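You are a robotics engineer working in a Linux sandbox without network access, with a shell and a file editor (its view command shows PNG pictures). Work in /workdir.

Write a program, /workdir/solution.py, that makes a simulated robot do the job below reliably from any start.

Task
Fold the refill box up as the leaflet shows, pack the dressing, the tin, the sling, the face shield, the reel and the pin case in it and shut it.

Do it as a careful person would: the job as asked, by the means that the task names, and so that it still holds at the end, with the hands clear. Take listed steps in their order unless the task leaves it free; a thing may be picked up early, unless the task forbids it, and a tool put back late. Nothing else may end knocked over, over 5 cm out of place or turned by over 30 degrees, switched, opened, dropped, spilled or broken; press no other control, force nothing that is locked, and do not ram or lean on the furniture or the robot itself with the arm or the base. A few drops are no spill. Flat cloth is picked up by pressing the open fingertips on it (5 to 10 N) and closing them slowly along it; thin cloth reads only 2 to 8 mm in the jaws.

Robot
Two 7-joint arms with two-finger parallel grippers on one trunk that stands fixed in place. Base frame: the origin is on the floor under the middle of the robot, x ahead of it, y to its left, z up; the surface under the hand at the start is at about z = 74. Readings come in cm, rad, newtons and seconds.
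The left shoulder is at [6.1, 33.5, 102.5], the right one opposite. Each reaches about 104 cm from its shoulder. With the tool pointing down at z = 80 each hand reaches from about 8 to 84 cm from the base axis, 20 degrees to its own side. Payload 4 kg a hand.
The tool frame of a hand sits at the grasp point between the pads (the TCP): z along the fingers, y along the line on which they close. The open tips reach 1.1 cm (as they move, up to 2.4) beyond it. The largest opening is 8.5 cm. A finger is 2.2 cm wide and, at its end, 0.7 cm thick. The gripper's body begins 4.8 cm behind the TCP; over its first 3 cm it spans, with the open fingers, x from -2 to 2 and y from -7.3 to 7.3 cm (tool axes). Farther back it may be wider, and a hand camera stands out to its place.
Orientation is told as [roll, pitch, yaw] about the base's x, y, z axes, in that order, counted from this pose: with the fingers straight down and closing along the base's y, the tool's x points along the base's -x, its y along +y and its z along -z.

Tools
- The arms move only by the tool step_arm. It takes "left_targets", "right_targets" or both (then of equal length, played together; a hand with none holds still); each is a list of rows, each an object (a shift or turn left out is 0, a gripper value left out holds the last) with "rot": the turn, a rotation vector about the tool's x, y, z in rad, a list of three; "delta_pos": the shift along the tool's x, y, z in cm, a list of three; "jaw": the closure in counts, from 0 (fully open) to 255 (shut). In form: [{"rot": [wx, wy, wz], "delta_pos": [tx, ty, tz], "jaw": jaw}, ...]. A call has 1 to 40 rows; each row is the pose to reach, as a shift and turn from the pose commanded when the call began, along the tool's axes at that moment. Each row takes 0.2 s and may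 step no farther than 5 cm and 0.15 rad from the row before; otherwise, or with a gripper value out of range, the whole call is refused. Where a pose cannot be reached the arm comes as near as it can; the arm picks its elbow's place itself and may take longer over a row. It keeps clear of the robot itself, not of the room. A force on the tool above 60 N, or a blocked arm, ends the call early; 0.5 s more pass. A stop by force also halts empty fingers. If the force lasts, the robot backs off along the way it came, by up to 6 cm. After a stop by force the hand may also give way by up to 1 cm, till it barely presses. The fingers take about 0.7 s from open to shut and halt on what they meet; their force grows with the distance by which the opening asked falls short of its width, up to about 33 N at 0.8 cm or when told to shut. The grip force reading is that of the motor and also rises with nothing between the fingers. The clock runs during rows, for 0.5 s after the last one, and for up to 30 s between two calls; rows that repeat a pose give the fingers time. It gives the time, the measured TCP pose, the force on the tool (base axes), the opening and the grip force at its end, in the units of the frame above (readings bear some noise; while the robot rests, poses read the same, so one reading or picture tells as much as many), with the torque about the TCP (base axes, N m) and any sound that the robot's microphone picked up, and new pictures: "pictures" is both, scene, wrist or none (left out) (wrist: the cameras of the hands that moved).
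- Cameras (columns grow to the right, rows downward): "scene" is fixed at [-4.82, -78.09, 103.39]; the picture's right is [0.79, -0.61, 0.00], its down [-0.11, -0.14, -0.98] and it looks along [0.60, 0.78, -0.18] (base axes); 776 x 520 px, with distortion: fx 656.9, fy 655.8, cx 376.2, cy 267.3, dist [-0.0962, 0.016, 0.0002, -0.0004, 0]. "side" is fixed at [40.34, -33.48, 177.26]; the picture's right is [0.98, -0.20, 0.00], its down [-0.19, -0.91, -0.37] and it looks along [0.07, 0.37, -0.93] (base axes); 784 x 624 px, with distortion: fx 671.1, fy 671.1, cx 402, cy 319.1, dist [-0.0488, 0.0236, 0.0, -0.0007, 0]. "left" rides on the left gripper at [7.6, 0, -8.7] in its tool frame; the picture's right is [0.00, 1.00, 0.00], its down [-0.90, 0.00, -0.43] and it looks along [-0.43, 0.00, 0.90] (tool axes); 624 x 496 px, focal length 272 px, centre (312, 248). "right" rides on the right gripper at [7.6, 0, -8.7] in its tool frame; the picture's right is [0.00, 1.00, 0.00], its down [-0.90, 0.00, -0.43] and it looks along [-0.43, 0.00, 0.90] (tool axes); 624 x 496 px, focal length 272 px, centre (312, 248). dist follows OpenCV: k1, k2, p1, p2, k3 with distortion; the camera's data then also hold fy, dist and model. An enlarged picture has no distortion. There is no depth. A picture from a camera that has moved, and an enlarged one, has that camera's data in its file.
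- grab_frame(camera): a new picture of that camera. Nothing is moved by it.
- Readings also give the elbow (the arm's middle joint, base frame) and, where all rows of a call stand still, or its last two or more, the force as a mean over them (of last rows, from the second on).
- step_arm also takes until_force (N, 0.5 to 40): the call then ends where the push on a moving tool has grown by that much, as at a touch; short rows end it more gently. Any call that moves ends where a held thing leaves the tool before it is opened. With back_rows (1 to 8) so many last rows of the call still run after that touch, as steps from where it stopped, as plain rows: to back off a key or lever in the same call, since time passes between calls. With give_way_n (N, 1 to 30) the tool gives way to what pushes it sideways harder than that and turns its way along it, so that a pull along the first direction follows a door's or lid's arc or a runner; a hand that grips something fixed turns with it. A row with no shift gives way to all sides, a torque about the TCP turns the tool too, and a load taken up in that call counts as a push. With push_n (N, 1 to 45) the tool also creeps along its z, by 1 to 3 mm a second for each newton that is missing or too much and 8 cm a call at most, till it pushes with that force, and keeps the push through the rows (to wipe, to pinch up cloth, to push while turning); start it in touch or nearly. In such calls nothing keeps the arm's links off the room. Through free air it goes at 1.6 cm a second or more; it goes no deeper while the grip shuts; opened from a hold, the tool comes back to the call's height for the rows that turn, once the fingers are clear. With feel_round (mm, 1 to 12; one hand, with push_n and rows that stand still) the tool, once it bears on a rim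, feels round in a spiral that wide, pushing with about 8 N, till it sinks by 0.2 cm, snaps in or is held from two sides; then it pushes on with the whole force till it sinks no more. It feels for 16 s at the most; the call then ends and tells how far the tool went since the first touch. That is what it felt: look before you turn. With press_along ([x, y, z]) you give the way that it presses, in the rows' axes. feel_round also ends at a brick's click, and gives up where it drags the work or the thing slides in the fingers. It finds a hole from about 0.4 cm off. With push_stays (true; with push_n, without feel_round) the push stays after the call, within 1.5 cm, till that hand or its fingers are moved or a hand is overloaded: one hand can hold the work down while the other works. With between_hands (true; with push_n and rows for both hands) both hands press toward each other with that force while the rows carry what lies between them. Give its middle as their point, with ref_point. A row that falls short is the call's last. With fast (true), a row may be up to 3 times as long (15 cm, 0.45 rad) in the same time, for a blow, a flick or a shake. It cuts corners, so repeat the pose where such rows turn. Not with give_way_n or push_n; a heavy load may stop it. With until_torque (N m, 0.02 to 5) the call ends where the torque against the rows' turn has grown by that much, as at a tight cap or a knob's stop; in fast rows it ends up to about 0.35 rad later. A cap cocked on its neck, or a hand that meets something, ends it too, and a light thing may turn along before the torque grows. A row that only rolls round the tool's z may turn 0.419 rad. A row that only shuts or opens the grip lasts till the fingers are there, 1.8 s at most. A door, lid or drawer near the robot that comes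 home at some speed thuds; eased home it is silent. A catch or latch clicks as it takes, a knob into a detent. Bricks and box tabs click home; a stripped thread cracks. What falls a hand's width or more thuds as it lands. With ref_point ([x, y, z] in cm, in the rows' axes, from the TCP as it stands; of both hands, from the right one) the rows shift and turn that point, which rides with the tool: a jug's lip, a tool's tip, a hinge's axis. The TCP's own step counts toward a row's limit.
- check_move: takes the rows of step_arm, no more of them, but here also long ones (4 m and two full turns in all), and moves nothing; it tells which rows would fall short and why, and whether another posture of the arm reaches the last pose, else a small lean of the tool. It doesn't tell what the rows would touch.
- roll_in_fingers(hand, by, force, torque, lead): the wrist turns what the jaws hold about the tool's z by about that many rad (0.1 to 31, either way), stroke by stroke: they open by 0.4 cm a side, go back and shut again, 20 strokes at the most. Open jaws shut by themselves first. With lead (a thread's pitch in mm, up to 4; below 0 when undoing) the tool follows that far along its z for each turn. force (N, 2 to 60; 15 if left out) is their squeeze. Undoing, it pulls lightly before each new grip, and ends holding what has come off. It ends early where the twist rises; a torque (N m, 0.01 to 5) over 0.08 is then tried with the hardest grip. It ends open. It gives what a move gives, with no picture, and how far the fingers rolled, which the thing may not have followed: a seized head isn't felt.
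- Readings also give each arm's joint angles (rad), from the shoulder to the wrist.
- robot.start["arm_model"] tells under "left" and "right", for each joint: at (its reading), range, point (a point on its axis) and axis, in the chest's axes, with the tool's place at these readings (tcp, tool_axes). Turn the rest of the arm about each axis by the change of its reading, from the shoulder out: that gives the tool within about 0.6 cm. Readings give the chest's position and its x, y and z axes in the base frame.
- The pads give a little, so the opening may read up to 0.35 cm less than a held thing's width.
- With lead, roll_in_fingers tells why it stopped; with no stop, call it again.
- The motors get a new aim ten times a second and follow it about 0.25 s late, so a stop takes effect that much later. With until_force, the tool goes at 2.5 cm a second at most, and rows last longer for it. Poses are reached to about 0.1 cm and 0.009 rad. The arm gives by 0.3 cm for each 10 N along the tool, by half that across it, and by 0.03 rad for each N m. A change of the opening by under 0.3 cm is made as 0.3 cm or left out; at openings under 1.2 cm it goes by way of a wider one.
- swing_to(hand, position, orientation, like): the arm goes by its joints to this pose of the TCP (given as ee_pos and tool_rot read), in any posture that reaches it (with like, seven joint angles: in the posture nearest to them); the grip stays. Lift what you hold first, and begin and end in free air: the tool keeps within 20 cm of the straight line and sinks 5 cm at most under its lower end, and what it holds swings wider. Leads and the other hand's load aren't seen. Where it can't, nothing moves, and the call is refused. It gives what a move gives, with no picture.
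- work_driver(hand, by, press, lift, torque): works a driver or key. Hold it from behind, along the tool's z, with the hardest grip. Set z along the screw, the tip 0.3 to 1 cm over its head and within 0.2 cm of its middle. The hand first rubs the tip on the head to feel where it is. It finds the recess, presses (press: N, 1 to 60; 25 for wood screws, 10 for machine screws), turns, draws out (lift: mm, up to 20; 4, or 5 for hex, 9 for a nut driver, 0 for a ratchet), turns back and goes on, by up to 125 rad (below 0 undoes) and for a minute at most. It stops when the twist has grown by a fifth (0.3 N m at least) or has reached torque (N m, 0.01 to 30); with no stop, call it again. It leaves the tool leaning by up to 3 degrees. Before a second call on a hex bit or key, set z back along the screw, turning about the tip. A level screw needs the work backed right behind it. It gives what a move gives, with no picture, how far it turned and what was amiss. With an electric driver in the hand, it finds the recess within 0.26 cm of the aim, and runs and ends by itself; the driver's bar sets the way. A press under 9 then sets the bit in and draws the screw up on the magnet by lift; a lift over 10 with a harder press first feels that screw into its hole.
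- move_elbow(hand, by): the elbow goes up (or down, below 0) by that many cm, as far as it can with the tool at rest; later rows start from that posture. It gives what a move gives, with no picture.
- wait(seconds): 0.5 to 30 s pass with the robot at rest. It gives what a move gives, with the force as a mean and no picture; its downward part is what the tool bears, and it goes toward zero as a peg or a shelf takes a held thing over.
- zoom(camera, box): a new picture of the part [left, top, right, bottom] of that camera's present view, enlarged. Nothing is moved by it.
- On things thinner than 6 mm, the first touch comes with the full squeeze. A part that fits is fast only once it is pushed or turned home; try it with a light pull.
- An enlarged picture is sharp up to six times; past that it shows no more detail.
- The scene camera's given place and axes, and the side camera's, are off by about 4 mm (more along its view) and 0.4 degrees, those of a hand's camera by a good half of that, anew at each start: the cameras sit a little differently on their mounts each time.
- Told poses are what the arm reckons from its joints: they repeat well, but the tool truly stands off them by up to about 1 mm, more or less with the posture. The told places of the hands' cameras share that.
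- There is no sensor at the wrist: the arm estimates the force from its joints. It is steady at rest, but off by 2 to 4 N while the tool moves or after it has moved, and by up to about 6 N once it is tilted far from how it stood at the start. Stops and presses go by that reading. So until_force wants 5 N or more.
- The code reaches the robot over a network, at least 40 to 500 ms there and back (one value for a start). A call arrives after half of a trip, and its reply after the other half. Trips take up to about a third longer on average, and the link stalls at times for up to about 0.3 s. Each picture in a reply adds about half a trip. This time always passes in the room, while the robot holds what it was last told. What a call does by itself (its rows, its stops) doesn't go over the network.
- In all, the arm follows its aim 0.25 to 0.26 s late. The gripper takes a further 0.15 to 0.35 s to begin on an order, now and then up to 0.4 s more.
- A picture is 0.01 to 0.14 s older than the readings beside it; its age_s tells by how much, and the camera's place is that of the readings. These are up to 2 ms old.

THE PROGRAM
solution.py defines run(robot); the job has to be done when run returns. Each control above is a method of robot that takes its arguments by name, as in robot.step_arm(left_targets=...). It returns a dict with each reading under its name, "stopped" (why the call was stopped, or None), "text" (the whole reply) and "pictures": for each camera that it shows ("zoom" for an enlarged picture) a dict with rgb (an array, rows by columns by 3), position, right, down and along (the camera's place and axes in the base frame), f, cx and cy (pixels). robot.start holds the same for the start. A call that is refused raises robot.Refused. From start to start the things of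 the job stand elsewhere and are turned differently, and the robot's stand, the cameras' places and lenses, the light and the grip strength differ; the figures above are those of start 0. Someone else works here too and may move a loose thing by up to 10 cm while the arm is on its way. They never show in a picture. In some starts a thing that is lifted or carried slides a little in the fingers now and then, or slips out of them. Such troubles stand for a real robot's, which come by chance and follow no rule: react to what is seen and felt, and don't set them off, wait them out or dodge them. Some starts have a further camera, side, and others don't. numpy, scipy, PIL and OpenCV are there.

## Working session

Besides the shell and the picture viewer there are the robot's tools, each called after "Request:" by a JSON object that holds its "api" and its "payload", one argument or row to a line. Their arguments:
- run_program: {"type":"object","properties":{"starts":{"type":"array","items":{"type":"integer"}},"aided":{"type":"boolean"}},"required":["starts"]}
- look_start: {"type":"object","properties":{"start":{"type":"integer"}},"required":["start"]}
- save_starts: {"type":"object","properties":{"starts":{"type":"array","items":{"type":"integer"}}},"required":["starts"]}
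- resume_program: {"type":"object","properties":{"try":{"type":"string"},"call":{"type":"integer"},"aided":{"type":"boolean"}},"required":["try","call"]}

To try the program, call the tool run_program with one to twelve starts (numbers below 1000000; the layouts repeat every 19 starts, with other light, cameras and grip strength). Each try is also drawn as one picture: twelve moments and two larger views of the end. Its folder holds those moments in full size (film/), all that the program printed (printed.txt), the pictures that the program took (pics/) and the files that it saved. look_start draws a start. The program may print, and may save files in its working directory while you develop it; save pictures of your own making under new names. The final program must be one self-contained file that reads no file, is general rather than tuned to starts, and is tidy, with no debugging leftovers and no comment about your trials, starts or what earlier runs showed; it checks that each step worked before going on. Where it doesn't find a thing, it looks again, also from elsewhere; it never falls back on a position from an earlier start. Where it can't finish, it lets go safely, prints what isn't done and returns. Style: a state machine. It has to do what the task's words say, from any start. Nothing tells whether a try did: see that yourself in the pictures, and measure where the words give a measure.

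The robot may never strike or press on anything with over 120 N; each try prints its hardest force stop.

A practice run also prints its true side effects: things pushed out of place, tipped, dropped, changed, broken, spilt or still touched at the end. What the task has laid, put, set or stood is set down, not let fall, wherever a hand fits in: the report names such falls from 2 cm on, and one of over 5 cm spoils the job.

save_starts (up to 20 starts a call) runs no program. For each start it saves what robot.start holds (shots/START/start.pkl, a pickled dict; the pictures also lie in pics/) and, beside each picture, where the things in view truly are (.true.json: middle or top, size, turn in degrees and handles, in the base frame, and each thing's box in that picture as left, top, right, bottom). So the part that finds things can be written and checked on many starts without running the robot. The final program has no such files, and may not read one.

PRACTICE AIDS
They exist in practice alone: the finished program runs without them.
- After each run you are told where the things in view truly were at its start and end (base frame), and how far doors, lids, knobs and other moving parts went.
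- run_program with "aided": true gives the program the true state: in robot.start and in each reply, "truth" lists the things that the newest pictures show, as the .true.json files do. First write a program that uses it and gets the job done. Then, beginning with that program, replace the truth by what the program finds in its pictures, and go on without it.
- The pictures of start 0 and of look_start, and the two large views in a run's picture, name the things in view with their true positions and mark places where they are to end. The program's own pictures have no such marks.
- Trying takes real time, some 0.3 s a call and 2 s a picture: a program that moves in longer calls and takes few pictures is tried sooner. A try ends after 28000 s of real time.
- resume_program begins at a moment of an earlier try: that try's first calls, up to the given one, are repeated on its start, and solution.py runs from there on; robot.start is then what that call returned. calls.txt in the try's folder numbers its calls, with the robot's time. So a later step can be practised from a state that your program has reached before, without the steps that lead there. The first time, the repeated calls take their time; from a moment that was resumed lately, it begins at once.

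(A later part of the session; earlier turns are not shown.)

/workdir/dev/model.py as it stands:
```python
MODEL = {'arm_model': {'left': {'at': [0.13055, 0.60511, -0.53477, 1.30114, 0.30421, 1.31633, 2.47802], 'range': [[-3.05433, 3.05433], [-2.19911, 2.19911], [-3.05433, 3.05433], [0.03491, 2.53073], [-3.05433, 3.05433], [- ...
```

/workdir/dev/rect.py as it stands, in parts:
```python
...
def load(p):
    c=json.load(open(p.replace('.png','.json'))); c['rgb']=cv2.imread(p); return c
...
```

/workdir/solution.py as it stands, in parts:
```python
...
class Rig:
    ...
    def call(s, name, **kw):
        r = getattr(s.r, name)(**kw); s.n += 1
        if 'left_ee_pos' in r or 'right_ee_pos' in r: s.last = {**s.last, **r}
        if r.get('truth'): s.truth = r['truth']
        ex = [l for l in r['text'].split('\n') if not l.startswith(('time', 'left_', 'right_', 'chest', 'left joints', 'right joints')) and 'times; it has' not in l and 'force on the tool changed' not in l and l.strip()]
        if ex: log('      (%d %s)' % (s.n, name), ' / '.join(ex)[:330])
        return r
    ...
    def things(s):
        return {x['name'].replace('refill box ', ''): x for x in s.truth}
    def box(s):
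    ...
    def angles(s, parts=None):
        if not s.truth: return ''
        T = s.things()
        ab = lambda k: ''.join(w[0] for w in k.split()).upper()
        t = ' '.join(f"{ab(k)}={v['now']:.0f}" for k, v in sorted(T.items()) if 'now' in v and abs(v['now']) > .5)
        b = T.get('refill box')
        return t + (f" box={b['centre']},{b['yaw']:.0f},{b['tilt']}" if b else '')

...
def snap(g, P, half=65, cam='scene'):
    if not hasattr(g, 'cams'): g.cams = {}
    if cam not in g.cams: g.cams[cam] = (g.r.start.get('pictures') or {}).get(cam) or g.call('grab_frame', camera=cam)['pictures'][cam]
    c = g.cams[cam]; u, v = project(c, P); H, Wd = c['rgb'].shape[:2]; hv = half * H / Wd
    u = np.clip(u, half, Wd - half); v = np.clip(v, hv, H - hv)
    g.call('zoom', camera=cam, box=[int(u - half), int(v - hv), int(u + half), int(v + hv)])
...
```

View /workdir/tmp/b.png

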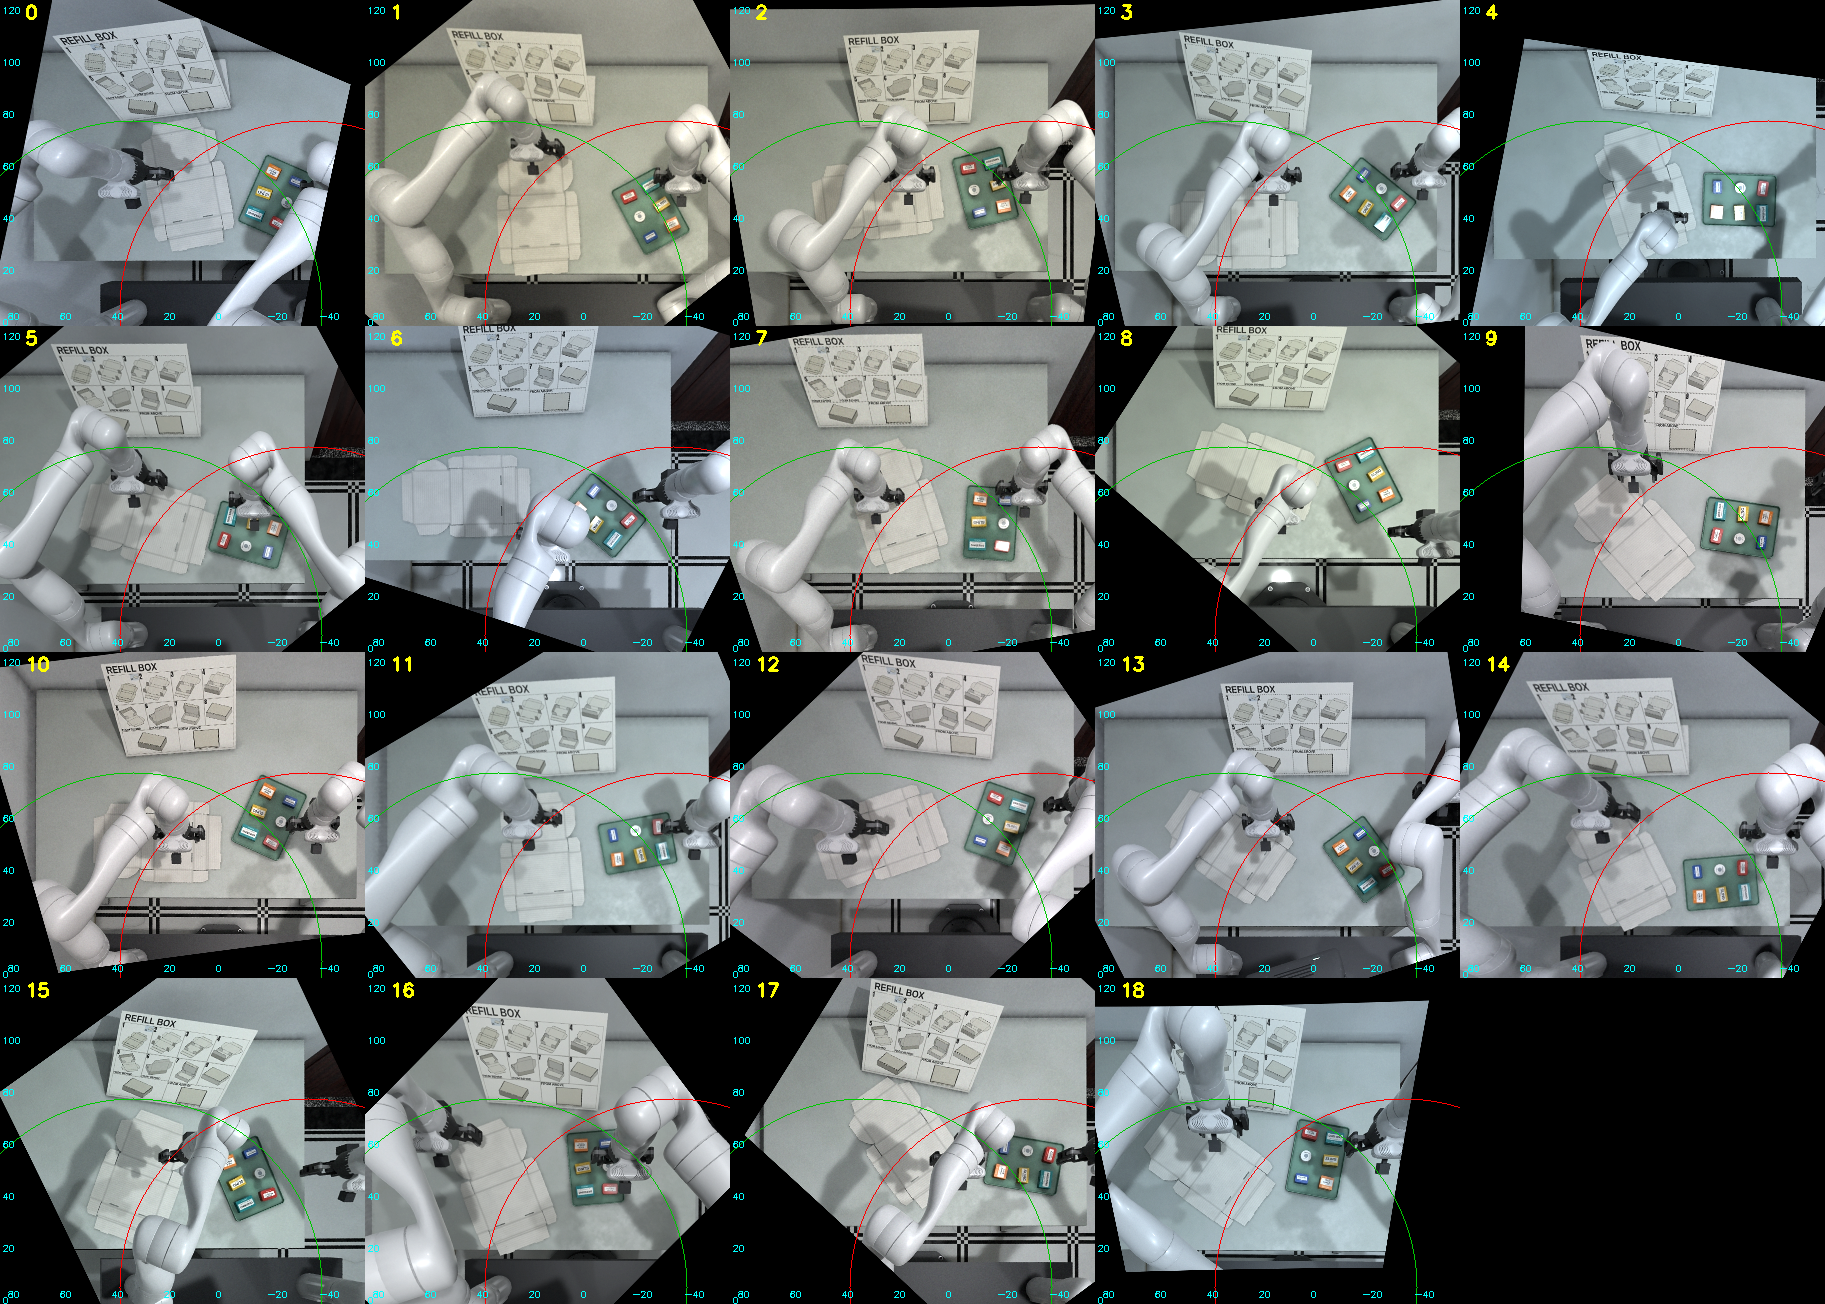

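```bash
cd /workdir && cat > tmp/q.py <<'E'
import pickle,numpy as np
np.set_printoptions(precision=2,suppress=True,linewidth=200)
for k in range(19):
    s=pickle.load(open(f'shots/{k}/start.pkl','rb'))
    if k==0:
        print(s.keys())
        for h in('left','right'):
            m=s['arm_model'][h]; print(h,{a:np.array(b) for a,b in m.items()})
    print(k,np.array(s['left_joint angles']),np.array(s['left_ee_pos']),np.array(s['right_joint angles']),np.array(s['right_ee_pos']),np.array(s['chest position']))
E
python3 tmp/q.py; head -c 600 dev/model.py; cat dev/mk.sh
```

```text
dict_keys(['stopped', 'text', 'time', 'left_ee_pos', 'left_tool_rot', 'left_wrist_force', 'left_torque', 'left_grip_width', 'left_grasp_force', 'left_joint angles', 'left_elbow', 'right_ee_pos', 'right_tool_rot', 'right_wrist_force', 'right_torque', 'right_grip_width', 'right_grasp_force', 'right_joint angles', 'right_elbow', 'chest position', 'chest axes', 'pictures', 'arm_model'])
left {'at': array([ 0.13,  0.61, -0.53,  1.3 ,  0.3 ,  1.32,  2.48]), 'range': array([[-3.05,  3.05],
       [-2.2 ,  2.2 ],
       [-3.05,  3.05],
       [ 0.03,  2.53],
       [-3.05,  3.05],
       [-2.04,  2.04],
       [-3.05,  3.05]]), 'point': array([[  6.  ,  33.  , -12.84],
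       [  6.07,  33.53,   0.  ],
       [ 18.02,  32.61,  17.3 ],
       [ 29.55,  30.54,  34.79],
       [ 45.1 ,  17.62,  29.71],
       [ 53.17,  11.29,  27.04],
       [ 53.15,  11.29,  10.29]]), 'axis': array([[ 0.  ,  0.  , -1.  ],
       [ 0.13,  0.99,  0.  ],
       [ 0.56, -0.07,  0.82],
       [ 0.53,  0.8 , -0.29],
       [ 0.76, -0.6 , -0.25],
       [ 0.62,  0.79, -0.  ],
       [-0.  ,  0.  , -1.  ]]), 'slides': array([False, False, False, False, False, False, False]), 'tcp': array([53.14, 11.29, -3.91]), 'tool_axes': array([[-1., -0.,  0.],
       [-0.,  1.,  0.],
       [-0.,  0., -1.]])}
right {'at': array([ 0.49,  0.46,  0.92,  1.62, -0.38,  1.25, -2.64]), 'range': array([[-3.05,  3.05],
       [-2.2 ,  2.2 ],
       [-3.05,  3.05],
       [ 0.03,  2.53],
       [-3.05,  3.05],
       [-2.04,  2.04],
       [-3.05,  3.05]]), 'point': array([[  6.  , -33.  , -12.84],
       [  6.25, -33.47,   0.  ],
       [ 14.72, -29.68,  18.89],
       [ 23.11, -24.76,  37.56],
       [ 40.73, -33.62,  30.78],
       [ 49.58, -38.39,  27.44],
       [ 49.6 , -38.38,  10.7 ]]), 'axis': array([[ 0.  ,  0.  ,  1.  ],
       [-0.47,  0.88,  0.  ],
       [-0.39, -0.21, -0.9 ],
       [ 0.34,  0.87, -0.35],
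       [-0.83,  0.45,  0.31],
       [ 0.48,  0.88,  0.  ],
       [-0.  ,  0.  ,  1.  ]]), 'slides': array([False, False, False, False, False, False, False]), 'tcp': array([ 49.61, -38.38,  -3.51]), 'tool_axes': array([[-1., -0., -0.],
       [-0.,  1.,  0.],
       [ 0.,  0., -1.]])}
0 [ 0.13  0.61 -0.53  1.3   0.3   1.32  2.48] [53.16 11.29 98.57] [ 0.49  0.46  0.92  1.62 -0.38  1.25 -2.64] [ 49.62 -38.39  98.97] [ -0.01   0.   102.48]
1 [ 0.24  0.62 -0.46  1.16  0.27  1.41  2.47] [ 53.74   7.85 101.03] [ 2.11 -0.69  1.35  1.64  0.68  1.66  2.39] [ 43.   -33.3  107.51] [  0.01  -0.   102.47]
2 [-0.03  0.34 -0.67  1.51  0.21  1.36  2.48] [ 43.48  14.76 105.  ] [-0.12  0.33 -0.77  1.48  0.23  1.43  2.49] [ 43.13 -15.89 107.33] [ -0.     0.   102.47]
3 [ 0.13  0.34 -0.53  1.38  0.17  1.47  2.49] [ 44.29  12.43 108.14] [-0.71  0.61 -1.43  1.52  0.6   1.53  2.43] [ 46.55 -28.08 105.51] [ -0.01  -0.01 102.47]
4 [ 0.4   0.5  -0.35  1.43  0.18  1.24  2.38] [45.78  4.51 98.32] [-0.04  0.58  0.63  1.37 -0.34  1.3  -2.47] [ 53.46 -52.93  97.79] [  0.     0.01 102.47]
5 [-0.14  0.48 -0.73  1.34  0.32  1.43  2.57] [ 50.87  19.1  104.75] [-0.01  0.36 -0.7   1.43  0.23  1.44  2.45] [ 43.97 -13.49 107.06] [ -0.02  -0.01 102.48]
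6 [-0.12  0.23 -0.63  1.53  0.14  1.43  2.63] [ 41.86  18.94 108.15] [ 0.02  0.59 -0.7   1.26  0.37  1.41  2.45] [ 52.76 -13.   101.86] [ -0.02  -0.01 102.5 ]
7 [-0.18  0.47 -0.65  1.54  0.29  1.23  2.62] [49.79 21.76 99.  ] [-0.24  0.52 -0.86  1.4   0.39  1.4   2.52] [ 50.47 -20.13 103.11] [  0.01   0.01 102.48]
8 [-0.15  0.56 -0.77  1.46  0.39  1.28  2.49] [51.18 18.24 98.9 ] [-0.28  0.28 -0.86  1.54  0.21  1.41  2.54] [ 41.96 -18.8  107.35] [  0.02  -0.   102.48]
9 [-0.01  0.58 -0.67  1.37  0.36  1.31  2.48] [52.34 14.55 99.14] [ 0.61  0.4   1.11  1.62 -0.36  1.35 -2.6 ] [ 46.86 -39.35 103.07] [  0.    0.  102.5]
10 [ 0.12  0.36 -0.53  1.46  0.18  1.37  2.48] [ 44.26  12.39 104.97] [-0.61  0.67 -1.38  1.55  0.66  1.46  2.34] [ 47.86 -25.9  102.06] [  0.01  -0.01 102.5 ]
11 [ 0.1   0.6  -0.56  1.32  0.32  1.31  2.48] [53.06 11.87 98.52] [-0.57  0.6  -1.02  1.58  0.53  1.26  2.6 ] [ 50.72 -30.26  97.39] [ -0.02  -0.01 102.49]
12 [-0.21  0.5  -0.82  1.38  0.36  1.42  2.54] [ 50.63  19.81 104.05] [ 0.43  0.67  0.93  1.33 -0.53  1.39 -2.67] [ 57.94 -36.28  98.46] [ -0.01   0.   102.46]
13 [-0.03  0.39 -0.76  1.43  0.26  1.43  2.41] [ 44.16  12.78 106.45] [ 0.41  0.62  0.91  1.36 -0.49  1.39 -2.65] [ 56.67 -37.67  99.4 ] [  0.     0.03 102.49]
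14 [ 0.08  0.59 -0.6   1.28  0.33  1.36  2.47] [ 52.95  12.13 100.19] [-0.78  0.56 -1.44  1.49  0.55  1.57  2.5 ] [ 45.52 -29.67 108.09] [  0.01  -0.   102.49]
15 [-0.35  0.49 -0.83  1.6   0.38  1.22  2.59] [48.7  24.16 98.46] [-0.09  0.35 -0.76  1.52  0.25  1.36  2.45] [ 43.51 -14.95 104.77] [  0.    -0.01 102.47]
16 [ 0.49  0.46  0.84  1.49 -0.35  1.35 -2.77] [ 51.95  35.16 102.04] [ 0.38  0.41 -0.29  1.34  0.12  1.41  2.47] [ 45.38  -7.65 105.27] [  0.     0.02 102.47]
17 [ 0.33  0.41 -0.38  1.34  0.15  1.41  2.44] [ 45.36   7.59 105.29] [-0.73  0.6  -1.45  1.52  0.6   1.54  2.44] [ 46.2  -28.66 105.89] [ -0.01  -0.01 102.47]
18 [ 2.31 -0.82  1.4   1.48  0.82  1.75  2.35] [ 48.51  32.24 106.98] [ 0.29  0.44 -0.43  1.41  0.18  1.34  2.41] [ 45.35  -7.55 102.48] [  0.    0.  102.5]
MODEL = {'arm_model': {'left': {'at': [0.13055, 0.60511, -0.53477, 1.30114, 0.30421, 1.31633, 2.47802], 'range': [[-3.05433, 3.05433], [-2.19911, 2.19911], [-3.05433, 3.05433], [0.03491, 2.53073], [-3.05433, 3.05433], [-2.04204, 2.04204], [-3.05433, 3.05433]], 'point': [[6.0, 33.0, -12.84], [6.07, 33.53, 0.0], [18.02, 32.61, 17.3], [29.55, 30.54, 34.79], [45.1, 17.62, 29.71], [53.17, 11.29, 27.04], [53.15, 11.29, 10.29]], 'axis': [[0.0, 0.0, -1.0], [0.1302, 0.9915, 0.0], [0.5639, -0.0741, 0.8225], [0.5277, 0.7985, -0.2899], [0.7625, -0.5956, -0.2525], [0.6155, 0.7881, -0.0001], [-0.0007, 0.000#!/bin/bash
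cd /workdir; cat dev/base.py "$@" > solution.py; python3 -c "import ast;ast.parse(open('/workdir/solution.py').read())"
```

```bash
mkdir -p /workdir/dev/src && cd /workdir/dev/src && cat > a_geom.py <<'E'
import cv2
import numpy as np
from scipy import ndimage, optimize
from scipy.spatial.transform import Rotation


# ---------------------------------------------------------------- geometry

def vec(*values):
    return np.array(values, float)


EX, EY, UP = np.eye(3)
TOOL_DOWN = np.diag([-1.0, 1.0, -1.0])
HALF_TURN = np.diag([-1.0, -1.0, 1.0])
TABLE = 74.0


def unit(v):
    return np.asarray(v, float) / np.linalg.norm(v)


def sin(degrees):
    return np.sin(np.radians(degrees))


def cos(degrees):
    return np.cos(np.radians(degrees))


def heading(degrees):
    return vec(cos(degrees), sin(degrees), 0)


def turn(rotvec):
    return Rotation.from_rotvec(rotvec).as_matrix()


def rotvec(R):
    return Rotation.from_matrix(R).as_rotvec()


def yawed(degrees):
    return turn(UP * np.radians(degrees))


def wrap(angle, period=360):
    return (angle + period / 2) % period - period / 2


def tool_axes(along, across):
    z = unit(along)
    y = unit(across - z * (across @ z))
    return np.column_stack([np.cross(y, z), y, z])


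def leaning(toward, degrees):
    """Direction of the fingers when the wrist leans that way from the vertical."""
    return -UP * cos(degrees) - unit(toward) * sin(degrees)


class Frame:
    """A level frame on the table."""

    def __init__(self, x, y, yaw):
        self.x, self.y, self.yaw = x, y, yaw
        self.origin, self.axes = vec(x, y, TABLE), yawed(yaw)

    def to_base(self, points):
        return self.origin + np.asarray(points, float) @ self.axes.T

    def to_local(self, points):
        return (np.asarray(points, float) - self.origin) @ self.axes

    def place(self, poses):
        return [Pose(self.to_base(q.p), self.axes @ q.R, q.width) for q in poses]


# ---------------------------------------------------------------- gripper and arm models

OPEN = 8.5


def tip_reach(width):
    """How far the fingertips stand beyond the TCP at this opening."""
    return 5.7 * np.sqrt(1 - (width / 11.4 - 0.108) ** 2) - 3.28


class Pose:
    """Place and axes of the TCP, with the opening of the jaws."""

    def __init__(self, p, R, width):
        self.p, self.R, self.width = p, R, width

    def shifted(self, by):
        return Pose(self.p + by, self.R, self.width)

    def opened(self, width):
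        return Pose(self.p, self.R, width)

    def flipped(self):
        return Pose(self.p, self.R @ HALF_TURN, self.width)

    def tips(self):
        return self.p + self.R[:, 2] * tip_reach(self.width)


def tips_at(point, along, across, width):
    """The pose with the middle between the fingertips at this point."""
    R = tool_axes(along, across)
    return Pose(point - R[:, 2] * tip_reach(width), R, width)


def finger_at(point, along, side, width):
    """The pose with the inner edge of one fingertip, the one toward side, at this point."""
    return tips_at(point - tool_axes(along, side)[:, 1] * width / 2, along, side, width)


def between(a, b, step, angle):
    """Evenly spaced poses after a, up to b."""
    spin = rotvec(a.R.T @ b.R)
    count = int(max(np.linalg.norm(b.p - a.p) / step, np.linalg.norm(spin) / angle) * 0.9999) + 1
    return [Pose(a.p + (b.p - a.p) * t, a.R @ turn(spin * t), b.width) for t in np.arange(1, count + 1) / count]


class Kinematics:
    """One arm, as robot.start describes it."""

    def __init__(self, start, side):
        model = start['arm_model'][side]
        origin, chest = np.array(start['chest position']), np.array(start['chest axes']).T
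        self.at = np.array(model['at'])
        self.low, self.high = np.array(model['range']).T
        self.points = np.array(model['point']) @ chest.T + origin
        self.axes = np.array([unit(chest @ a) for a in model['axis']])
        self.skews = [np.cross(np.eye(3), a) for a in self.axes]
        self.tcp = chest @ model['tcp'] + origin
        self.R = Rotation.from_matrix(chest @ np.array(model['tool_axes']).T).as_matrix()

    def forward(self, q):
        R, t, points, axes = np.eye(3), np.zeros(3), [], []
        for axis, skew, point, angle in zip(self.axes, self.skews, self.points, q - self.at):
            points.append(R @ point + t)
            axes.append(R @ axis)
            step = np.eye(3) + np.sin(angle) * skew + (1 - np.cos(angle)) * skew @ skew
            t, R = t + R @ (point - step @ point), R @ step
        return R @ self.tcp + t, R @ self.R, np.array(points), np.array(axes)

    def solve(self, pose, q):
        """Joint angles near q that reach the pose, or None."""
        for _ in range(40):
            p, R, points, axes = self.forward(q)
            error = np.r_[(pose.p - p) / 30, rotvec(pose.R @ R.T)]
            if np.abs(error).max() < 2e-3:
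                return q
            J = np.vstack([np.cross(axes, p - points).T / 30, axes.T])
            change = J.T @ np.linalg.solve(J @ J.T + 2e-3 * np.eye(6), error)
            q = np.clip(q + change * min(1, 0.4 / np.abs(change).max()), self.low + 0.06, self.high - 0.06)
        return None

    def balls(self, pose, q):
        """Centres and radii of balls that cover the hand and the forearm."""
        half = pose.width / 2
        hand = [(0, 0, -z, 4.3) for z in (8.5, 12.5, 16.5, 21, 26)]
        hand += [(0, 0, -31, 5.5), (7.6, 0, -9.5, 2.6), (-4, 0, -9.5, 2.3)]
        for s in (-1, 1):
            hand += [(0, s * (half + 0.6), 0.4, 1.3), (0, s * (half + 1), -1.8, 1.6),
                     (0, s * (3.9 + half / 3), -4.6, 2.1), (5.2, s * 2.2, -16, 3.2)]
        hand = np.array(hand)
        joints = self.forward(q)[2]
        forearm = np.linspace(joints[5], joints[3], 5)[1:]
        return np.vstack([pose.p + hand[:, :3] @ pose.R.T, forearm]), np.r_[hand[:, 3], [5.0] * 4]


def gap(a, b):
    """Least distance between two sets of balls."""
    return (np.linalg.norm(a[0][:, None] - b[0], axis=2) - a[1][:, None] - b[1]).min()

E
cat > b_hand.py <<'E'

# ---------------------------------------------------------------- moving the hands

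class Trouble(Exception):
    """A step did not come out as it should."""


class Hand:
    """One arm with its gripper. Keeps the commanded pose, from which rows are counted."""

    def __init__(self, robot, readings, side):
        self.robot, self.readings, self.side = robot, readings, side
        self.arm = Kinematics(readings, side)
        self.other = None
        self.pose = self.measured(OPEN)

    def measured(self, width=None):
        R = Rotation.from_euler('xyz', self.readings[self.side + '_tool_rot']).as_matrix() @ TOOL_DOWN
        return Pose(np.array(self.readings[self.side + '_ee_pos']), R, self.pose.width if width is None else width)

    @property
    def joints(self):
        return np.array(self.readings[self.side + '_joint angles'])

    @property
    def opening(self):
        return self.readings[self.side + '_grip_width']

    @property
    def force(self):
        return np.array(self.readings[self.side + '_wrist_force'])

    def row(self, pose):
        return {'delta_pos': (self.pose.R.T @ (pose.p - self.pose.p)).tolist(),
                'rot': rotvec(self.pose.R.T @ pose.R).tolist(),
                'jaw': jaw_counts(pose.width)}

    def follow(self, poses, step=4.9, angle=0.148, **options):
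        """Pass through the poses, each with its fingers the way round that lies nearest."""
        path = [self.pose]
        for pose in poses:
            pose = pose if pose.R[:, 1] @ path[-1].R[:, 1] > 0 else pose.flipped()
            path += between(path[-1], pose, step, angle)
        for first in range(1, len(path), 40):
            part = path[first:first + 40]
            reply = self.robot.step_arm(**{self.side + '_targets': [self.row(q) for q in part]}, **options)
            self.readings.update(reply)
            self.pose = part[-1]
            here = self.measured()
            astray = np.linalg.norm(here.p - self.pose.p) > 1.5 or np.linalg.norm(rotvec(here.R.T @ self.pose.R)) > 0.12
            if reply['stopped'] or 'push_n' in options:
                self.pose = Pose(here.p, here.R if astray else self.pose.R, here.width)
            elif astray:
                self.pose = here
                raise Trouble(f'the {self.side} hand fell short')
            if reply['stopped']:
                if 'until_force' not in options:
                    raise Trouble(f'the {self.side} hand was stopped: {reply["stopped"]}')
                break
        return reply

    def shift(self, by, **options):
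        return self.follow([self.pose.shifted(by)], **options)

    def feel(self, by, force=5):
        """Shift until something is touched; tells whether it was."""
        return bool(self.shift(by, until_force=force)['stopped'])

    def press(self, force):
        """Bear straight down with this force until the hand is moved again."""
        self.follow([self.pose] * 3, push_n=force, push_stays=True, press_along=(self.pose.R.T @ -UP).tolist())

    def room(self, poses):
        """Least distance from the other arm along the poses; None where they are out of reach."""
        other = self.other.arm.balls(self.other.pose, self.other.joints)
        q, least = self.joints, np.inf
        for pose in poses:
            q = self.arm.solve(pose, q)
            if q is None:
                return None
            least = min(least, gap(self.arm.balls(pose, q), other))
        return least

    def flight(self, goal, height, long_way, detour):
        """Poses that rise to the height, cross over while turning and come down at the goal."""
        a, level = self.pose, max(TABLE + height, min(self.pose.p[2], goal.p[2]))
        start, end = (vec(q.p[0], q.p[1], max(q.p[2], level)) for q in (a, goal))
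        axis = np.cross(a.R[:, 2], goal.R[:, 2])
        tilt = axis / max(np.linalg.norm(axis), 1e-9) * np.arccos(np.clip(a.R[:, 2] @ goal.R[:, 2], -1, 1))
        roll = rotvec((turn(tilt) @ a.R).T @ goal.R)[2]
        roll -= 2 * np.pi * np.sign(roll) * long_way
        length = np.linalg.norm(end - start) + 2 * np.linalg.norm(detour)
        count = int(max(length / 4.8, np.hypot(roll, np.linalg.norm(tilt)) / 0.145)) + 1
        crossing = [Pose(start + (end - start) * t + detour * np.sin(np.pi * t),
                         turn(tilt * t) @ a.R @ turn(UP * roll * t), goal.width)
                    for t in np.arange(1, count + 1) / count]
        return [Pose(start, a.R, a.width)] + crossing + [goal]

    def travel(self, work, height=12, either_way=True, **options):
        """Go through free air to the first of these poses, turned so that all of them can be reached."""
        aside = EY if self.side == 'left' else -EY
        best = None
        for detour in (0 * UP, 10 * aside, 20 * aside + 5 * UP):
            for poses in (work, [q.flipped() for q in work])[:1 + either_way]:
                for long_way in (False, True):
                    path = self.flight(poses[0], height, long_way, detour)
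                    room = self.room(path[1:-1:2] + poses)
                    if room is not None:
                        merit = 25 * min(room, 2.5) - len(path)
                        if best is None or merit > best[0]:
                            best = merit, room, path
            if best and best[1] > 1.5:
                break
        if best is None or best[1] < -0.5:
            raise Trouble(f'no free way for the {self.side} hand')
        self.planned = best[1]
        return self.follow(best[2], **options)


def jaw_counts(width):
    return int(round(np.clip(255 * (1 - width / OPEN), 0, 255)))

E
cat > ../dbg.py <<'E'

# ---- development only
np.set_printoptions(precision=2, suppress=True, linewidth=200)
_log = open('log.txt', 'w')
def log(*a): print(*a, file=_log, flush=True)
class Spy:
    def __init__(s, robot):
        s.r = robot; s.start = robot.start; s.Refused = robot.Refused; s.n = 0; s.truth = robot.start.get('truth'); s.last = dict(robot.start); s.known = {}; s.note()
        if 'arm_model' not in s.start: s.start = {**s.start, **MODEL}
    def note(s):
        for x in s.truth or []: s.known[x['name'].replace('refill box ', '')] = dict(x, n=s.n)
    def __getattr__(s, name):
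        def f(**kw):
            r = getattr(s.r, name)(**kw); s.n += 1; s.last.update(r)
            if r.get('truth'): s.truth = r['truth']; s.note()
            ex = [l for l in r['text'].split('\n') if not l.startswith(('time', 'left_', 'right_', 'chest', 'left joints', 'right joints')) and 'times; it has' not in l and 'force on the tool changed' not in l and l.strip() and name not in ('zoom', 'grab_frame')]
            if ex: log('      (%d %s)' % (s.n, name), ' / '.join(ex)[:300])
            return r
        return f
    def frame(s):
        b = s.known['refill box']; ax = [v for k, v in s.known.items() if k in ('front wall', 'back wall') and v['n'] == b['n']]
        return Frame(b['centre'][0], b['centre'][1], b['yaw'])
    def angles(s):
        ab = lambda k: ''.join(w[0] for w in k.split()).upper()
        t = ' '.join(f"{ab(k)}={v['now']:.0f}" + ('' if v['n'] >= s.known['refill box']['n'] else '?') for k, v in sorted(s.known.items()) if 'now' in v and abs(v['now']) > .5)
        b = s.known.get('refill box')
        return t + (f" box={b['centre']},{b['yaw']:.0f},{b['tilt']}" if b else '')
    def show(s, tag, *hands):
        log(f"[{s.n}] {tag} t={s.last['time']:.0f}", *(f"|{h.side[0]} e={h.measured().p - h.pose.p} F={h.force} w={h.opening:.2f}" for h in hands), s.angles() if s.truth else '')
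    def snap(s, P, half=65, cam='scene'):
        if not hasattr(s, '_c') or not isinstance(s.__dict__.get('_c'), dict): s._c = {}
        if cam not in s._c: s._c[cam] = (s.r.start.get('pictures') or {}).get(cam) or s.grab_frame(camera=cam)['pictures'][cam]
        c = s._c[cam]; d = P - np.array(c['position']); z = d @ c['along']; u = c['f'] * (d @ c['right']) / z + c['cx']; v = c['f'] * (d @ c['down']) / z + c['cy']
        H, Wd = c['rgb'].shape[:2]; hv = half * H / Wd; u = np.clip(u, half, Wd - half); v = np.clip(v, hv, H - hv)
        s.zoom(camera=cam, box=[int(u - half), int(v - hv), int(u + half), int(v + hv)])
def hands(robot):
    rd = dict(robot.start); L, R = Hand(robot, rd, 'left'), Hand(robot, rd, 'right'); L.other, R.other = R, L
    for h in (L, R): h.pose.width = OPEN if h.opening > 8.3 else 0 if h.opening < .5 else h.opening
    return L, R
E
cat > ../e7.py <<'E'
def hold(S, h, box, x, y, toward, lean, width=6.0, force=30):
    toward = unit(toward); across = np.cross(UP, toward)
    P = box.place([tips_at(vec(x, y, 1.8), leaning(toward, lean), across, width)])[0]
    if P.R[2, 0] < 0: P = P.flipped()
    h.travel([P], either_way=False); S.show('above room=%.1f q=%s' % (h.planned, h.joints), h)
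    h.feel(-3 * UP, 6); S.show('touch %s' % box.to_local(h.measured().tips()), h)
    h.press(force); S.show('hold %s' % box.to_local(h.measured().tips()), h)

def crease(S, h, box, hinge, out, L, r2, over=180, dwell=10):
    z = leaning(out, 4)
    at = lambda r, a, lift=0., H=hinge: box.place([finger_at(H + out * r * cos(a) + UP * (r * sin(a) + lift), z, out, OPEN)])[0]
    h.travel([at(L + .8, 0, 1.2), at(L, 60), at(r2, 178, .3)]); S.show('at room=%.1f q=%s' % (h.planned, h.joints), h)
    p0 = h.pose
    h.feel(-2.2 * UP); z0 = 1.2 + (h.pose.p - p0.p)[2]
    h.follow([at(L - 1.2, 0, z0 + .02)], until_force=5)
    e = L + .8 + (box.axes.T @ (h.pose.p - p0.p)) @ out; S.show('edge z0=%.2f e=%.2f (%.2f)' % (z0, e, L), h, h.other)
    H = hinge + out * (e - L) + UP * z0
    h.follow([at(L - .5, 0, 0, H)] * 2 + [at(L - .5 + .15 * a / 60, a, 0, H) for a in range(6, 61, 6)]); S.show('  60', h)
    H = hinge + UP * z0
    h.follow([at(L - .35, a, 0, H) for a in range(66, 97, 6)] + [at(r2, a, .25, H) for a in np.linspace(108, over, 7)] + [at(r2, over, .25, H)] * dwell); S.show('  over', h)
    h.follow([at(r2, a, .25, H) for a in np.linspace(over, 70, 6)[1:]] + [at(r2 + 3, 70, .25, H)]); S.show('  back')

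def ear(S, h, box, sx, sy):
    hinge = vec(sx * 10.66, sy * 7.33, 0); out = EX * sx; fw = EY * sy
    def at(x, y, w, z=2.6): return box.place([finger_at(hinge + out * x + fw * y + UP * z, -UP, -out, w)])[0]
    W = 5.0
    path = [at(2.2, 3.6, W), at(.8, 3.6, W), at(-1.0, 2.9, W), at(-2.2, 1.6, W), at(-2.8, .2, W), at(-2.8, -1.2, W), at(-2.4, -2.2, 4), at(-1.7, -2.9, 3), at(-1.0, -3.2, 1.8)]
    h.travel(path); S.show('ear room=%.1f q=%s' % (h.planned, h.joints), h)
    h.follow(path[1:], step=1.2); S.show('  round', h)
    P = box.place([tips_at(hinge - out * .15 - fw * 3.2 + UP * 2.6, -UP, out, 0)])[0]
    h.follow([P] * 8); S.show('  pinch', h)
    h.follow([P.opened(3)] * 3 + [P.opened(3).shifted(5 * UP)]); S.show('  free', h)

def run(robot):
    S = Spy(robot); L, R = hands(S); box = S.frame()
    for w in (6, 4, 2, 1, 8.5):
        R.follow([R.pose.opened(w)]); S.show('w=%.1f jaw=%d' % (w, jaw_counts(w)), R)
    L.travel([L.pose.shifted(15 * EY)])
    hold(S, R, box, 0, -5, vec(0, -1, 0), 28)
    crease(S, L, box, vec(10.66, 4.5, 0), EX, 5.0, 4.0)
    crease(S, L, box, vec(-10.66, 4.5, 0), -EX, 5.0, 4.0)
    S.snap(box.to_base(vec(0, 5, 2)), 130)
    box = S.frame()
    crease(S, L, box, vec(0, 26.85, 0), EY, 4.1, 3.2)
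    crease(S, L, box, vec(10.2, 21.5, 0), EX, 4.1, 3.2)
    crease(S, L, box, vec(-10.2, 21.5, 0), -EX, 4.1, 3.2)
    S.snap(box.to_base(vec(0, 15, 2)), 130)
    box = S.frame()
    ear(S, L, box, -1, 1)
    ear(S, L, box, 1, 1)
    S.snap(box.to_base(vec(0, 5, 2)), 130)
E
cat > ../mk.sh <<'E'
#!/bin/bash
cd /workdir; cat "$@" > solution.py; python3 -c "import ast;ast.parse(open('/workdir/solution.py').read())"
E
cd /workdir; dev/mk.sh dev/src/a_geom.py dev/src/b_hand.py dev/model.py dev/dbg.py dev/e7.py
cat > dev/fake.py <<'E'
"""Kinematic stand-in for the robot: follows rows exactly, touches stop half way."""
import pickle, json, sys, os, numpy as np
from scipy.spatial.transform import Rotation as Rot
class Fake:
    class Refused(Exception): pass
    def __init__(s, k, M):
        s.start = pickle.load(open(f'/workdir/shots/{k}/start.pkl', 'rb')); s.M = M
        s.start['truth'] = json.load(open(f'/workdir/shots/{k}/pics/000_side.true.json'))['things']
        s.st = dict(s.start); s.kin = {h: M.Kinematics(s.start, h) for h in ('left', 'right')}
    def step_arm(s, **kw):
        s.st['stopped'] = None
        for h in ('left', 'right'):
            rows = kw.get(h + '_targets')
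            if not rows: continue
            assert len(rows) <= 40
            p = np.array(s.st[h + '_ee_pos']); R = Rot.from_euler('xyz', s.st[h + '_tool_rot']).as_matrix() @ s.M.TOOL_DOWN; q = np.array(s.st[h + '_joint angles'])
            for r in rows:
                d = np.array(r['delta_pos'])
                if 'until_force' in kw: d = d * .5; s.st['stopped'] = 'touch'
                P = s.M.Pose(p + R @ d, R @ Rot.from_rotvec(r['rot']).as_matrix(), 0)
                q2 = s.kin[h].solve(P, q)
                if q2 is None: print('  FAKE: short', h, P.p, q); break
                q = q2; s.st['time'] += .2
                s.st[h + '_ee_pos'] = P.p.tolist(); s.st[h + '_tool_rot'] = Rot.from_matrix(P.R @ s.M.TOOL_DOWN).as_euler('xyz').tolist(); s.st[h + '_joint angles'] = q.tolist(); s.st[h + '_grip_width'] = 8.5 * (1 - r['jaw'] / 255)
        s.st['time'] += .8
        return dict(s.st, text='')
    def zoom(s, **kw): return dict(text='')
    def wait(s, seconds): return dict(s.st, text='')
if __name__ == '__main__':
    os.chdir('/workdir/tmp'); sys.path.insert(0, '/workdir'); import solution as M
    M.run(Fake(int(sys.argv[1]), M))
E
time python3 dev/fake.py 10; grep -E "room" tmp/log.txt | cut -c1-110
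```

```text
[7] above room=9.3 q=[ 0.22  1.07 -0.72  1.45  0.44  0.5   0.66] t=11 |r e=[0. 0. 0.] F=[0. 0. 0.] w=6.00  box
[10] at room=0.9 q=[ 0.41  1.04  0.53  1.2  -0.51  1.11 -1.4 ] t=21 |l e=[0. 0. 0.] F=[0. 0. 0.] w=8.50  box=[
[16] at room=0.9 q=[ 0.57  0.61  0.37  2.26 -0.68  0.3  -1.17] t=36 |l e=[-0. -0.  0.] F=[0. 0. 0.] w=8.50  bo
[23] at room=7.1 q=[ 0.19  0.93  0.86  1.73 -0.92  0.97 -2.05] t=52 |l e=[0. 0. 0.] F=[0. 0. 0.] w=8.50  box=[
[29] at room=16.7 q=[ 0.16  1.01  0.56  1.27 -0.52  1.07 -1.09] t=69 |l e=[ 0. -0.  0.] F=[0. 0. 0.] w=8.50  b
[35] at room=16.7 q=[ 0.06  0.62  0.38  2.23 -0.74  0.35 -0.6 ] t=83 |l e=[-0.  0.  0.] F=[0. 0. 0.] w=8.50  b
[42] ear room=6.2 q=[ 0.48  0.54  0.51  2.32 -0.65  0.42 -0.98] t=98 |l e=[-0. -0.  0.] F=[0. 0. 0.] w=5.00  b
[46] ear room=4.7 q=[ 0.34  1.03  0.62  1.18 -0.59  1.11 -1.26] t=108 |l e=[ 0. -0.  0.] F=[0. 0. 0.] w=5.00  
real	0m1.676s
user	0m1.391s
sys	0m0.142s
```

Request:
{"api": "run_program", "payload": {
  "starts": [10],
  "aided": true
}}

```text
start 10: the program ran to its end; ended at 134 s after 50 calls; force stops 0; side effects: rf is still touched; picture: runs/014_start10/film.png
truly, at the start (base frame, cm): refill box middle [51.7, 18.5, 74.1], turned -1.0 degrees; dressing middle [55.0, -10.3, 75.3], turned 68.0 degrees; refill box inside top [51.7, 18.7, 74.3], turned -1.0 degrees; tin middle [51.2, -18.8, 75.3], turned 61.0 degrees; sling middle [62.9, -13.7, 75.4], turned 71.0 degrees; face shield middle [70.8, -17.2, 75.3], turned 63.0 degrees; reel middle [59.1, -22.3, 75.2], turned 64.0 degrees; pin case middle [66.9, -25.8, 75.2], turned 67.0 degrees; refill box left front ear middle [38.5, 8.4, 74.1], turned to -0.0 degrees (shut 90.0, open 0.0); refill tray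 middle [61.0, -18.0, 74.6], turned 66.0 degrees; refill box front wall middle [51.6, 8.4, 74.1], turned to -0.0 degrees (shut 90.0, open 0.0); refill box left side middle [38.6, 18.7, 74.1], turned to 0.0 degrees (shut 90.0, open 0.0); refill box wall top middle [51.6, 5.6, 74.1], turned to -0.0 degrees (shut 90.0, open 0.0); refill box inner wall middle [51.5, 2.9, 74.1], turned to -0.0 degrees (shut 90.0, open 0.0); refill box left back ear middle [38.8, 28.7, 74.1], turned to 0.0 degrees (shut 90.0, open 0.0); refill box back wall middle [51.9, 28.6, 74.1], turned to -0.0 degrees (shut 90.0, open 0.0)
truly, at the end (base frame, cm): refill box middle [51.8, 18.4, 74.1], turned 2.0 degrees; dressing middle [55.0, -10.3, 75.3], turned 68.0 degrees; refill box inside top [51.8, 18.6, 74.3], turned 2.0 degrees; tin middle [51.2, -18.8, 75.3], turned 61.0 degrees; sling middle [62.9, -13.7, 75.4], turned 71.0 degrees; face shield middle [70.8, -17.2, 75.3], turned 63.0 degrees; reel middle [59.1, -22.3, 75.2], turned 64.0 degrees; pin case middle [66.9, -25.8, 75.2], turned 67.0 degrees; refill box front wall middle [52.1, 8.3, 74.2], turned to 0.0 degrees (shut 90.0, open 0.0); refill box wall top middle [52.2, 5.5, 74.2], turned to -0.0 degrees (shut 90.0, open 0.0); refill box inner wall middle [52.2, 2.7, 74.2], turned to -0.0 degrees (shut 90.0, open 0.0); refill box right side middle [64.9, 18.8, 74.2], turned to 0.2 degrees (shut 90.0, open 0.0); refill box right back ear middle [64.6, 28.8, 74.2], turned to 0.0 degrees (shut 90.0, open 0.0); refill box left front ear middle [39.0, 7.8, 74.2], turned to 0.0 degrees (shut 90.0, open 0.0); refill box right front ear middle [65.2, 8.5, 74.2], turned to 0.0 degrees (shut 90.0, open 0.0); refill box left side middle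 [38.7, 18.0, 74.2], turned to 0.1 degrees (shut 90.0, open 0.0)
truly, parts that move: refill box left front ear turns from 90 (shut) to 0 (open) degrees: -0 at the start, -0 to -0 on the way, 0 at the end; refill box front wall turns from 90 (shut) to 0 (open) degrees: -0 at the start, -0 to -0 on the way, 0 at the end; refill box left side turns from 90 (shut) to 0 (open) degrees: 0 at the start, 0 to 0.1 on the way, 0.1 at the end; refill box wall top turns from 90 (shut) to 0 (open) degrees: -0 at the start, -0 to -0 on the way, -0 at the end; refill box inner wall turns from 90 (shut) to 0 (open) degrees: -0 at the start, -0 to -0 on the way, -0 at the end; refill box left back ear turns from 90 (shut) to 0 (open) degrees: 0 at the start, 0 to 0 on the way, 0 at the end; refill box back wall turns from 90 (shut) to 0 (open) degrees: -0 at the start, -0 to -0 on the way, 0 at the end; refill box left lid wing turns from 90 (shut) to 0 (open) degrees: 0 at the start, 0 to 0 on the way, -0 at the end
```

```bash
cd /workdir && cat runs/014_start10/log.txt | cut -c1-220
```

```text
[1] w=6.0 jaw=75 t=1 |r e=[0.   0.02 0.  ] F=[0.2 0.  0. ] w=6.04  box=[51.7, 18.5, 74.1],-1,0
[2] w=4.0 jaw=135 t=3 |r e=[0.   0.02 0.  ] F=[-0.1  0.  -0.1] w=4.04  box=[51.7, 18.5, 74.1],-1,0
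[3] w=2.0 jaw=195 t=4 |r e=[0.   0.02 0.  ] F=[0.  0.1 0. ] w=2.04  box=[51.7, 18.5, 74.1],-1,0
[4] w=1.0 jaw=225 t=6 |r e=[0.   0.02 0.  ] F=[-0.1 -0.2 -0.2] w=1.04  box=[51.7, 18.5, 74.1],-1,0
[5] w=8.5 jaw=0 t=8 |r e=[0.   0.02 0.  ] F=[-0.1  0.1 -0.1] w=8.52  box=[51.7, 18.5, 74.1],-1,0
[7] above room=9.3 q=[ 0.22  1.07 -0.72  1.45  0.42  0.5   0.68] t=14 |r e=[-0.04  0.06 -0.05] F=[0.6 0.3 1.2] w=6.00  box=[51.7, 18.5, 74.1],-1,0
[8] touch [ 0.01 -5.01  0.91] t=16 |r e=[0. 0. 0.] F=[0.8 1.4 3. ] w=6.00  box=[51.7, 18.5, 74.2],-1,0
[9] hold [ 0.11 -4.94  0.75] t=17 |r e=[0. 0. 0.] F=[-2.9 -5.2 25.4] w=6.40  box=[51.7, 18.5, 74.1],-1,0
[10] at room=1.0 q=[ 0.41  1.03  0.51  1.2  -0.49  1.1  -1.41] t=25 |l e=[0.05 0.02 0.06] F=[0.  0.1 0.3] w=8.52  box=[51.8, 18.5, 74.1],-1,0
[12] edge z0=-0.07 e=4.81 (5.00) t=29 |l e=[0. 0. 0.] F=[0.9 1.9 2.5] w=8.52 |r e=[0.04 0.08 0.  ] F=[-3.6 -5.4 29.2] w=6.48  box=[51.7, 18.6, 74.1],-1,0
[13]   60 t=32 |l e=[ 0.03 -0.1  -0.06] F=[-0.5 -0.4 -1.3] w=8.52  box=[51.7, 18.6, 74.1],0,0
[14]   over t=37 |l e=[ 0.02 -0.09  0.04] F=[-1.3 -0.2  3.3] w=8.56  box=[51.7, 18.6, 74.1],0,0
[15]   back t=39  box=[51.7, 18.6, 74.1],0,0
[16] at room=1.2 q=[ 0.55  0.6   0.34  2.26 -0.63  0.3  -1.23] t=42 |l e=[-0.12 -0.03 -0.01] F=[ 0.3  0.1 -0.3] w=8.52  box=[51.7, 18.6, 74.1],0,0
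[18] edge z0=-0.02 e=4.78 (5.00) t=46 |l e=[0. 0. 0.] F=[-1.1  0.5  1.2] w=8.52 |r e=[ 0.08  0.15 -0.03] F=[-2.9 -3.7 28.7] w=6.48  box=[51.8, 18.7, 74.1],-1,0
[19]   60 t=49 |l e=[-0.   -0.07  0.02] F=[-0.7 -0.4 -0.5] w=8.52  box=[51.9, 18.7, 74.1],-1,0
[20]   over t=54 |l e=[-0.01 -0.03  0.02] F=[-0.2 -0.2  1.5] w=8.52  box=[51.9, 18.7, 74.1],-1,0
[21]   back t=56  box=[51.9, 18.7, 74.1],-1,0
[23] at room=7.0 q=[ 0.16  0.92  0.8   1.72 -0.87  0.95 -2.09] t=61 |l e=[-0.02  0.05 -0.01] F=[-1.2  0.3 -0.4] w=8.52  box=[51.9, 18.7, 74.1],-1,0
[25] edge z0=-0.04 e=4.05 (4.10) t=64 |l e=[0. 0. 0.] F=[0.1 1.7 1.7] w=8.52 |r e=[ 0.11  0.2  -0.06] F=[-2.7 -2.9 29.8] w=6.52  box=[51.9, 18.7, 74.1],-1,0
[26]   60 t=67 |l e=[0.05 1.39 0.23] F=[ 1.  17.7  2.7] w=8.56 L=8 LF=13 box=[52.0, 18.4, 74.1],-1,0
[27]   over t=73 |l e=[ 0.03 -0.01  0.03] F=[ 0.4 -0.2  2.7] w=8.52 LF=13 box=[52.0, 18.1, 74.1],-1,0
[28]   back t=75 LF=13 box=[52.0, 18.1, 74.1],-1,0
[29] at room=16.9 q=[ 0.13  1.01  0.5   1.26 -0.46  1.06 -1.12] t=78 |l e=[0.1  0.   0.01] F=[ 0.  -0.2 -0.1] w=8.52 LF=13 box=[52.0, 18.1, 74.1],-1,0
[31] edge z0=-0.07 e=3.99 (4.10) t=82 |l e=[0. 0. 0.] F=[-0.7 -0.1  0.1] w=8.52 |r e=[ 0.19  0.01 -0.16] F=[-3.  -5.5 28.2] w=6.68 LF=13 box=[52.0, 18.2, 74.1],0,0
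[32]   60 t=85 |l e=[ 0.05  0.01 -0.08] F=[ 0.1 -1.2 -0.2] w=8.52 LF=13 RLW=1 box=[51.8, 18.4, 74.1],2,0
[33]   over t=90 |l e=[ 0.07 -0.02  0.04] F=[-1.  -0.7  2.5] w=8.52 LF=13 RLW=1 box=[51.8, 18.4, 74.1],2,0
[34]   back t=92 LF=13 RLW=1 box=[51.8, 18.4, 74.1],2,0
[35] at room=16.9 q=[-0.01  0.61  0.29  2.21 -0.63  0.33 -0.71] t=96 |l e=[ 0.13  0.03 -0.07] F=[ 0.2 -2.1  1.4] w=8.52 LF=13 RLW=1? box=[51.8, 18.4, 74.1],2,0
[37] edge z0=0.27 e=2.90 (4.10) t=99 |l e=[-0.1   0.05 -0.01] F=[ 0.3 -1.8  0.8] w=8.52 |r e=[ 0.24  0.35 -0.22] F=[-2.3 -1.8 29.1] w=6.72 LF=13 RLW=1? box=[51.8, 18.4, 74.1],2,0
[38]   60 t=103 |l e=[-0.11  0.08 -0.01] F=[-0.5 -1.2  0.3] w=8.52 LF=13 RLW=1? box=[51.8, 18.4, 74.1],2,0
[39]   over t=108 |l e=[-0.16  0.06 -0.05] F=[-0.2 -0.5  0.7] w=8.52 LF=13 RLW=1? box=[51.8, 18.4, 74.1],2,0
[40]   back t=110 LF=13 RLW=1? box=[51.8, 18.4, 74.1],2,0
[42] ear room=6.0 q=[ 0.44  0.52  0.41  2.33 -0.55  0.39 -1.17] t=113 |l e=[-0.16 -0.03 -0.01] F=[-0.3 -1.1  0.2] w=5.04 LF=13? RLW=1? box=[51.8, 18.4, 74.1],2,0
[43]   round t=116 |l e=[-0.15  0.02 -0.08] F=[-0.7 -0.6 -0.7] w=1.76 LF=13? RLW=1? box=[51.8, 18.4, 74.1],2,0
[44]   pinch t=119 |l e=[-0.14  0.01 -0.02] F=[-0.6 -0.5 -0.9] w=0.00 LF=13? RLW=1? box=[51.8, 18.4, 74.1],2,0
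[45]   free t=122 |l e=[-0.13  0.01  0.05] F=[ 1.1 -0.9 -1.1] w=3.00 LF=13? RLW=1? box=[51.8, 18.4, 74.1],2,0
[46] ear room=4.4 q=[ 0.28  0.99  0.5   1.2  -0.48  1.06 -1.35] t=125 |l e=[-0.12  0.1  -0.07] F=[-0.8 -0.5 -0.3] w=5.00 LF=13? RLW=1 box=[51.8, 18.4, 74.1],2,0
[47]   round t=129 |l e=[-0.16  0.08 -0.08] F=[ 0.2 -0.5 -0.7] w=1.80 LF=13? RLW=1? box=[51.8, 18.4, 74.1],2,0
[48]   pinch t=131 |l e=[-0.14  0.08 -0.01] F=[ 0.1 -0.4 -1.1] w=0.00 LF=13? RLW=1? box=[51.8, 18.4, 74.1],2,0
[49]   free t=134 |l e=[-0.17  0.12 -0.01] F=[ 0.6 -0.8 -1.2] w=3.00 LF=13? RLW=1? box=[51.8, 18.4, 74.1],2,0
```

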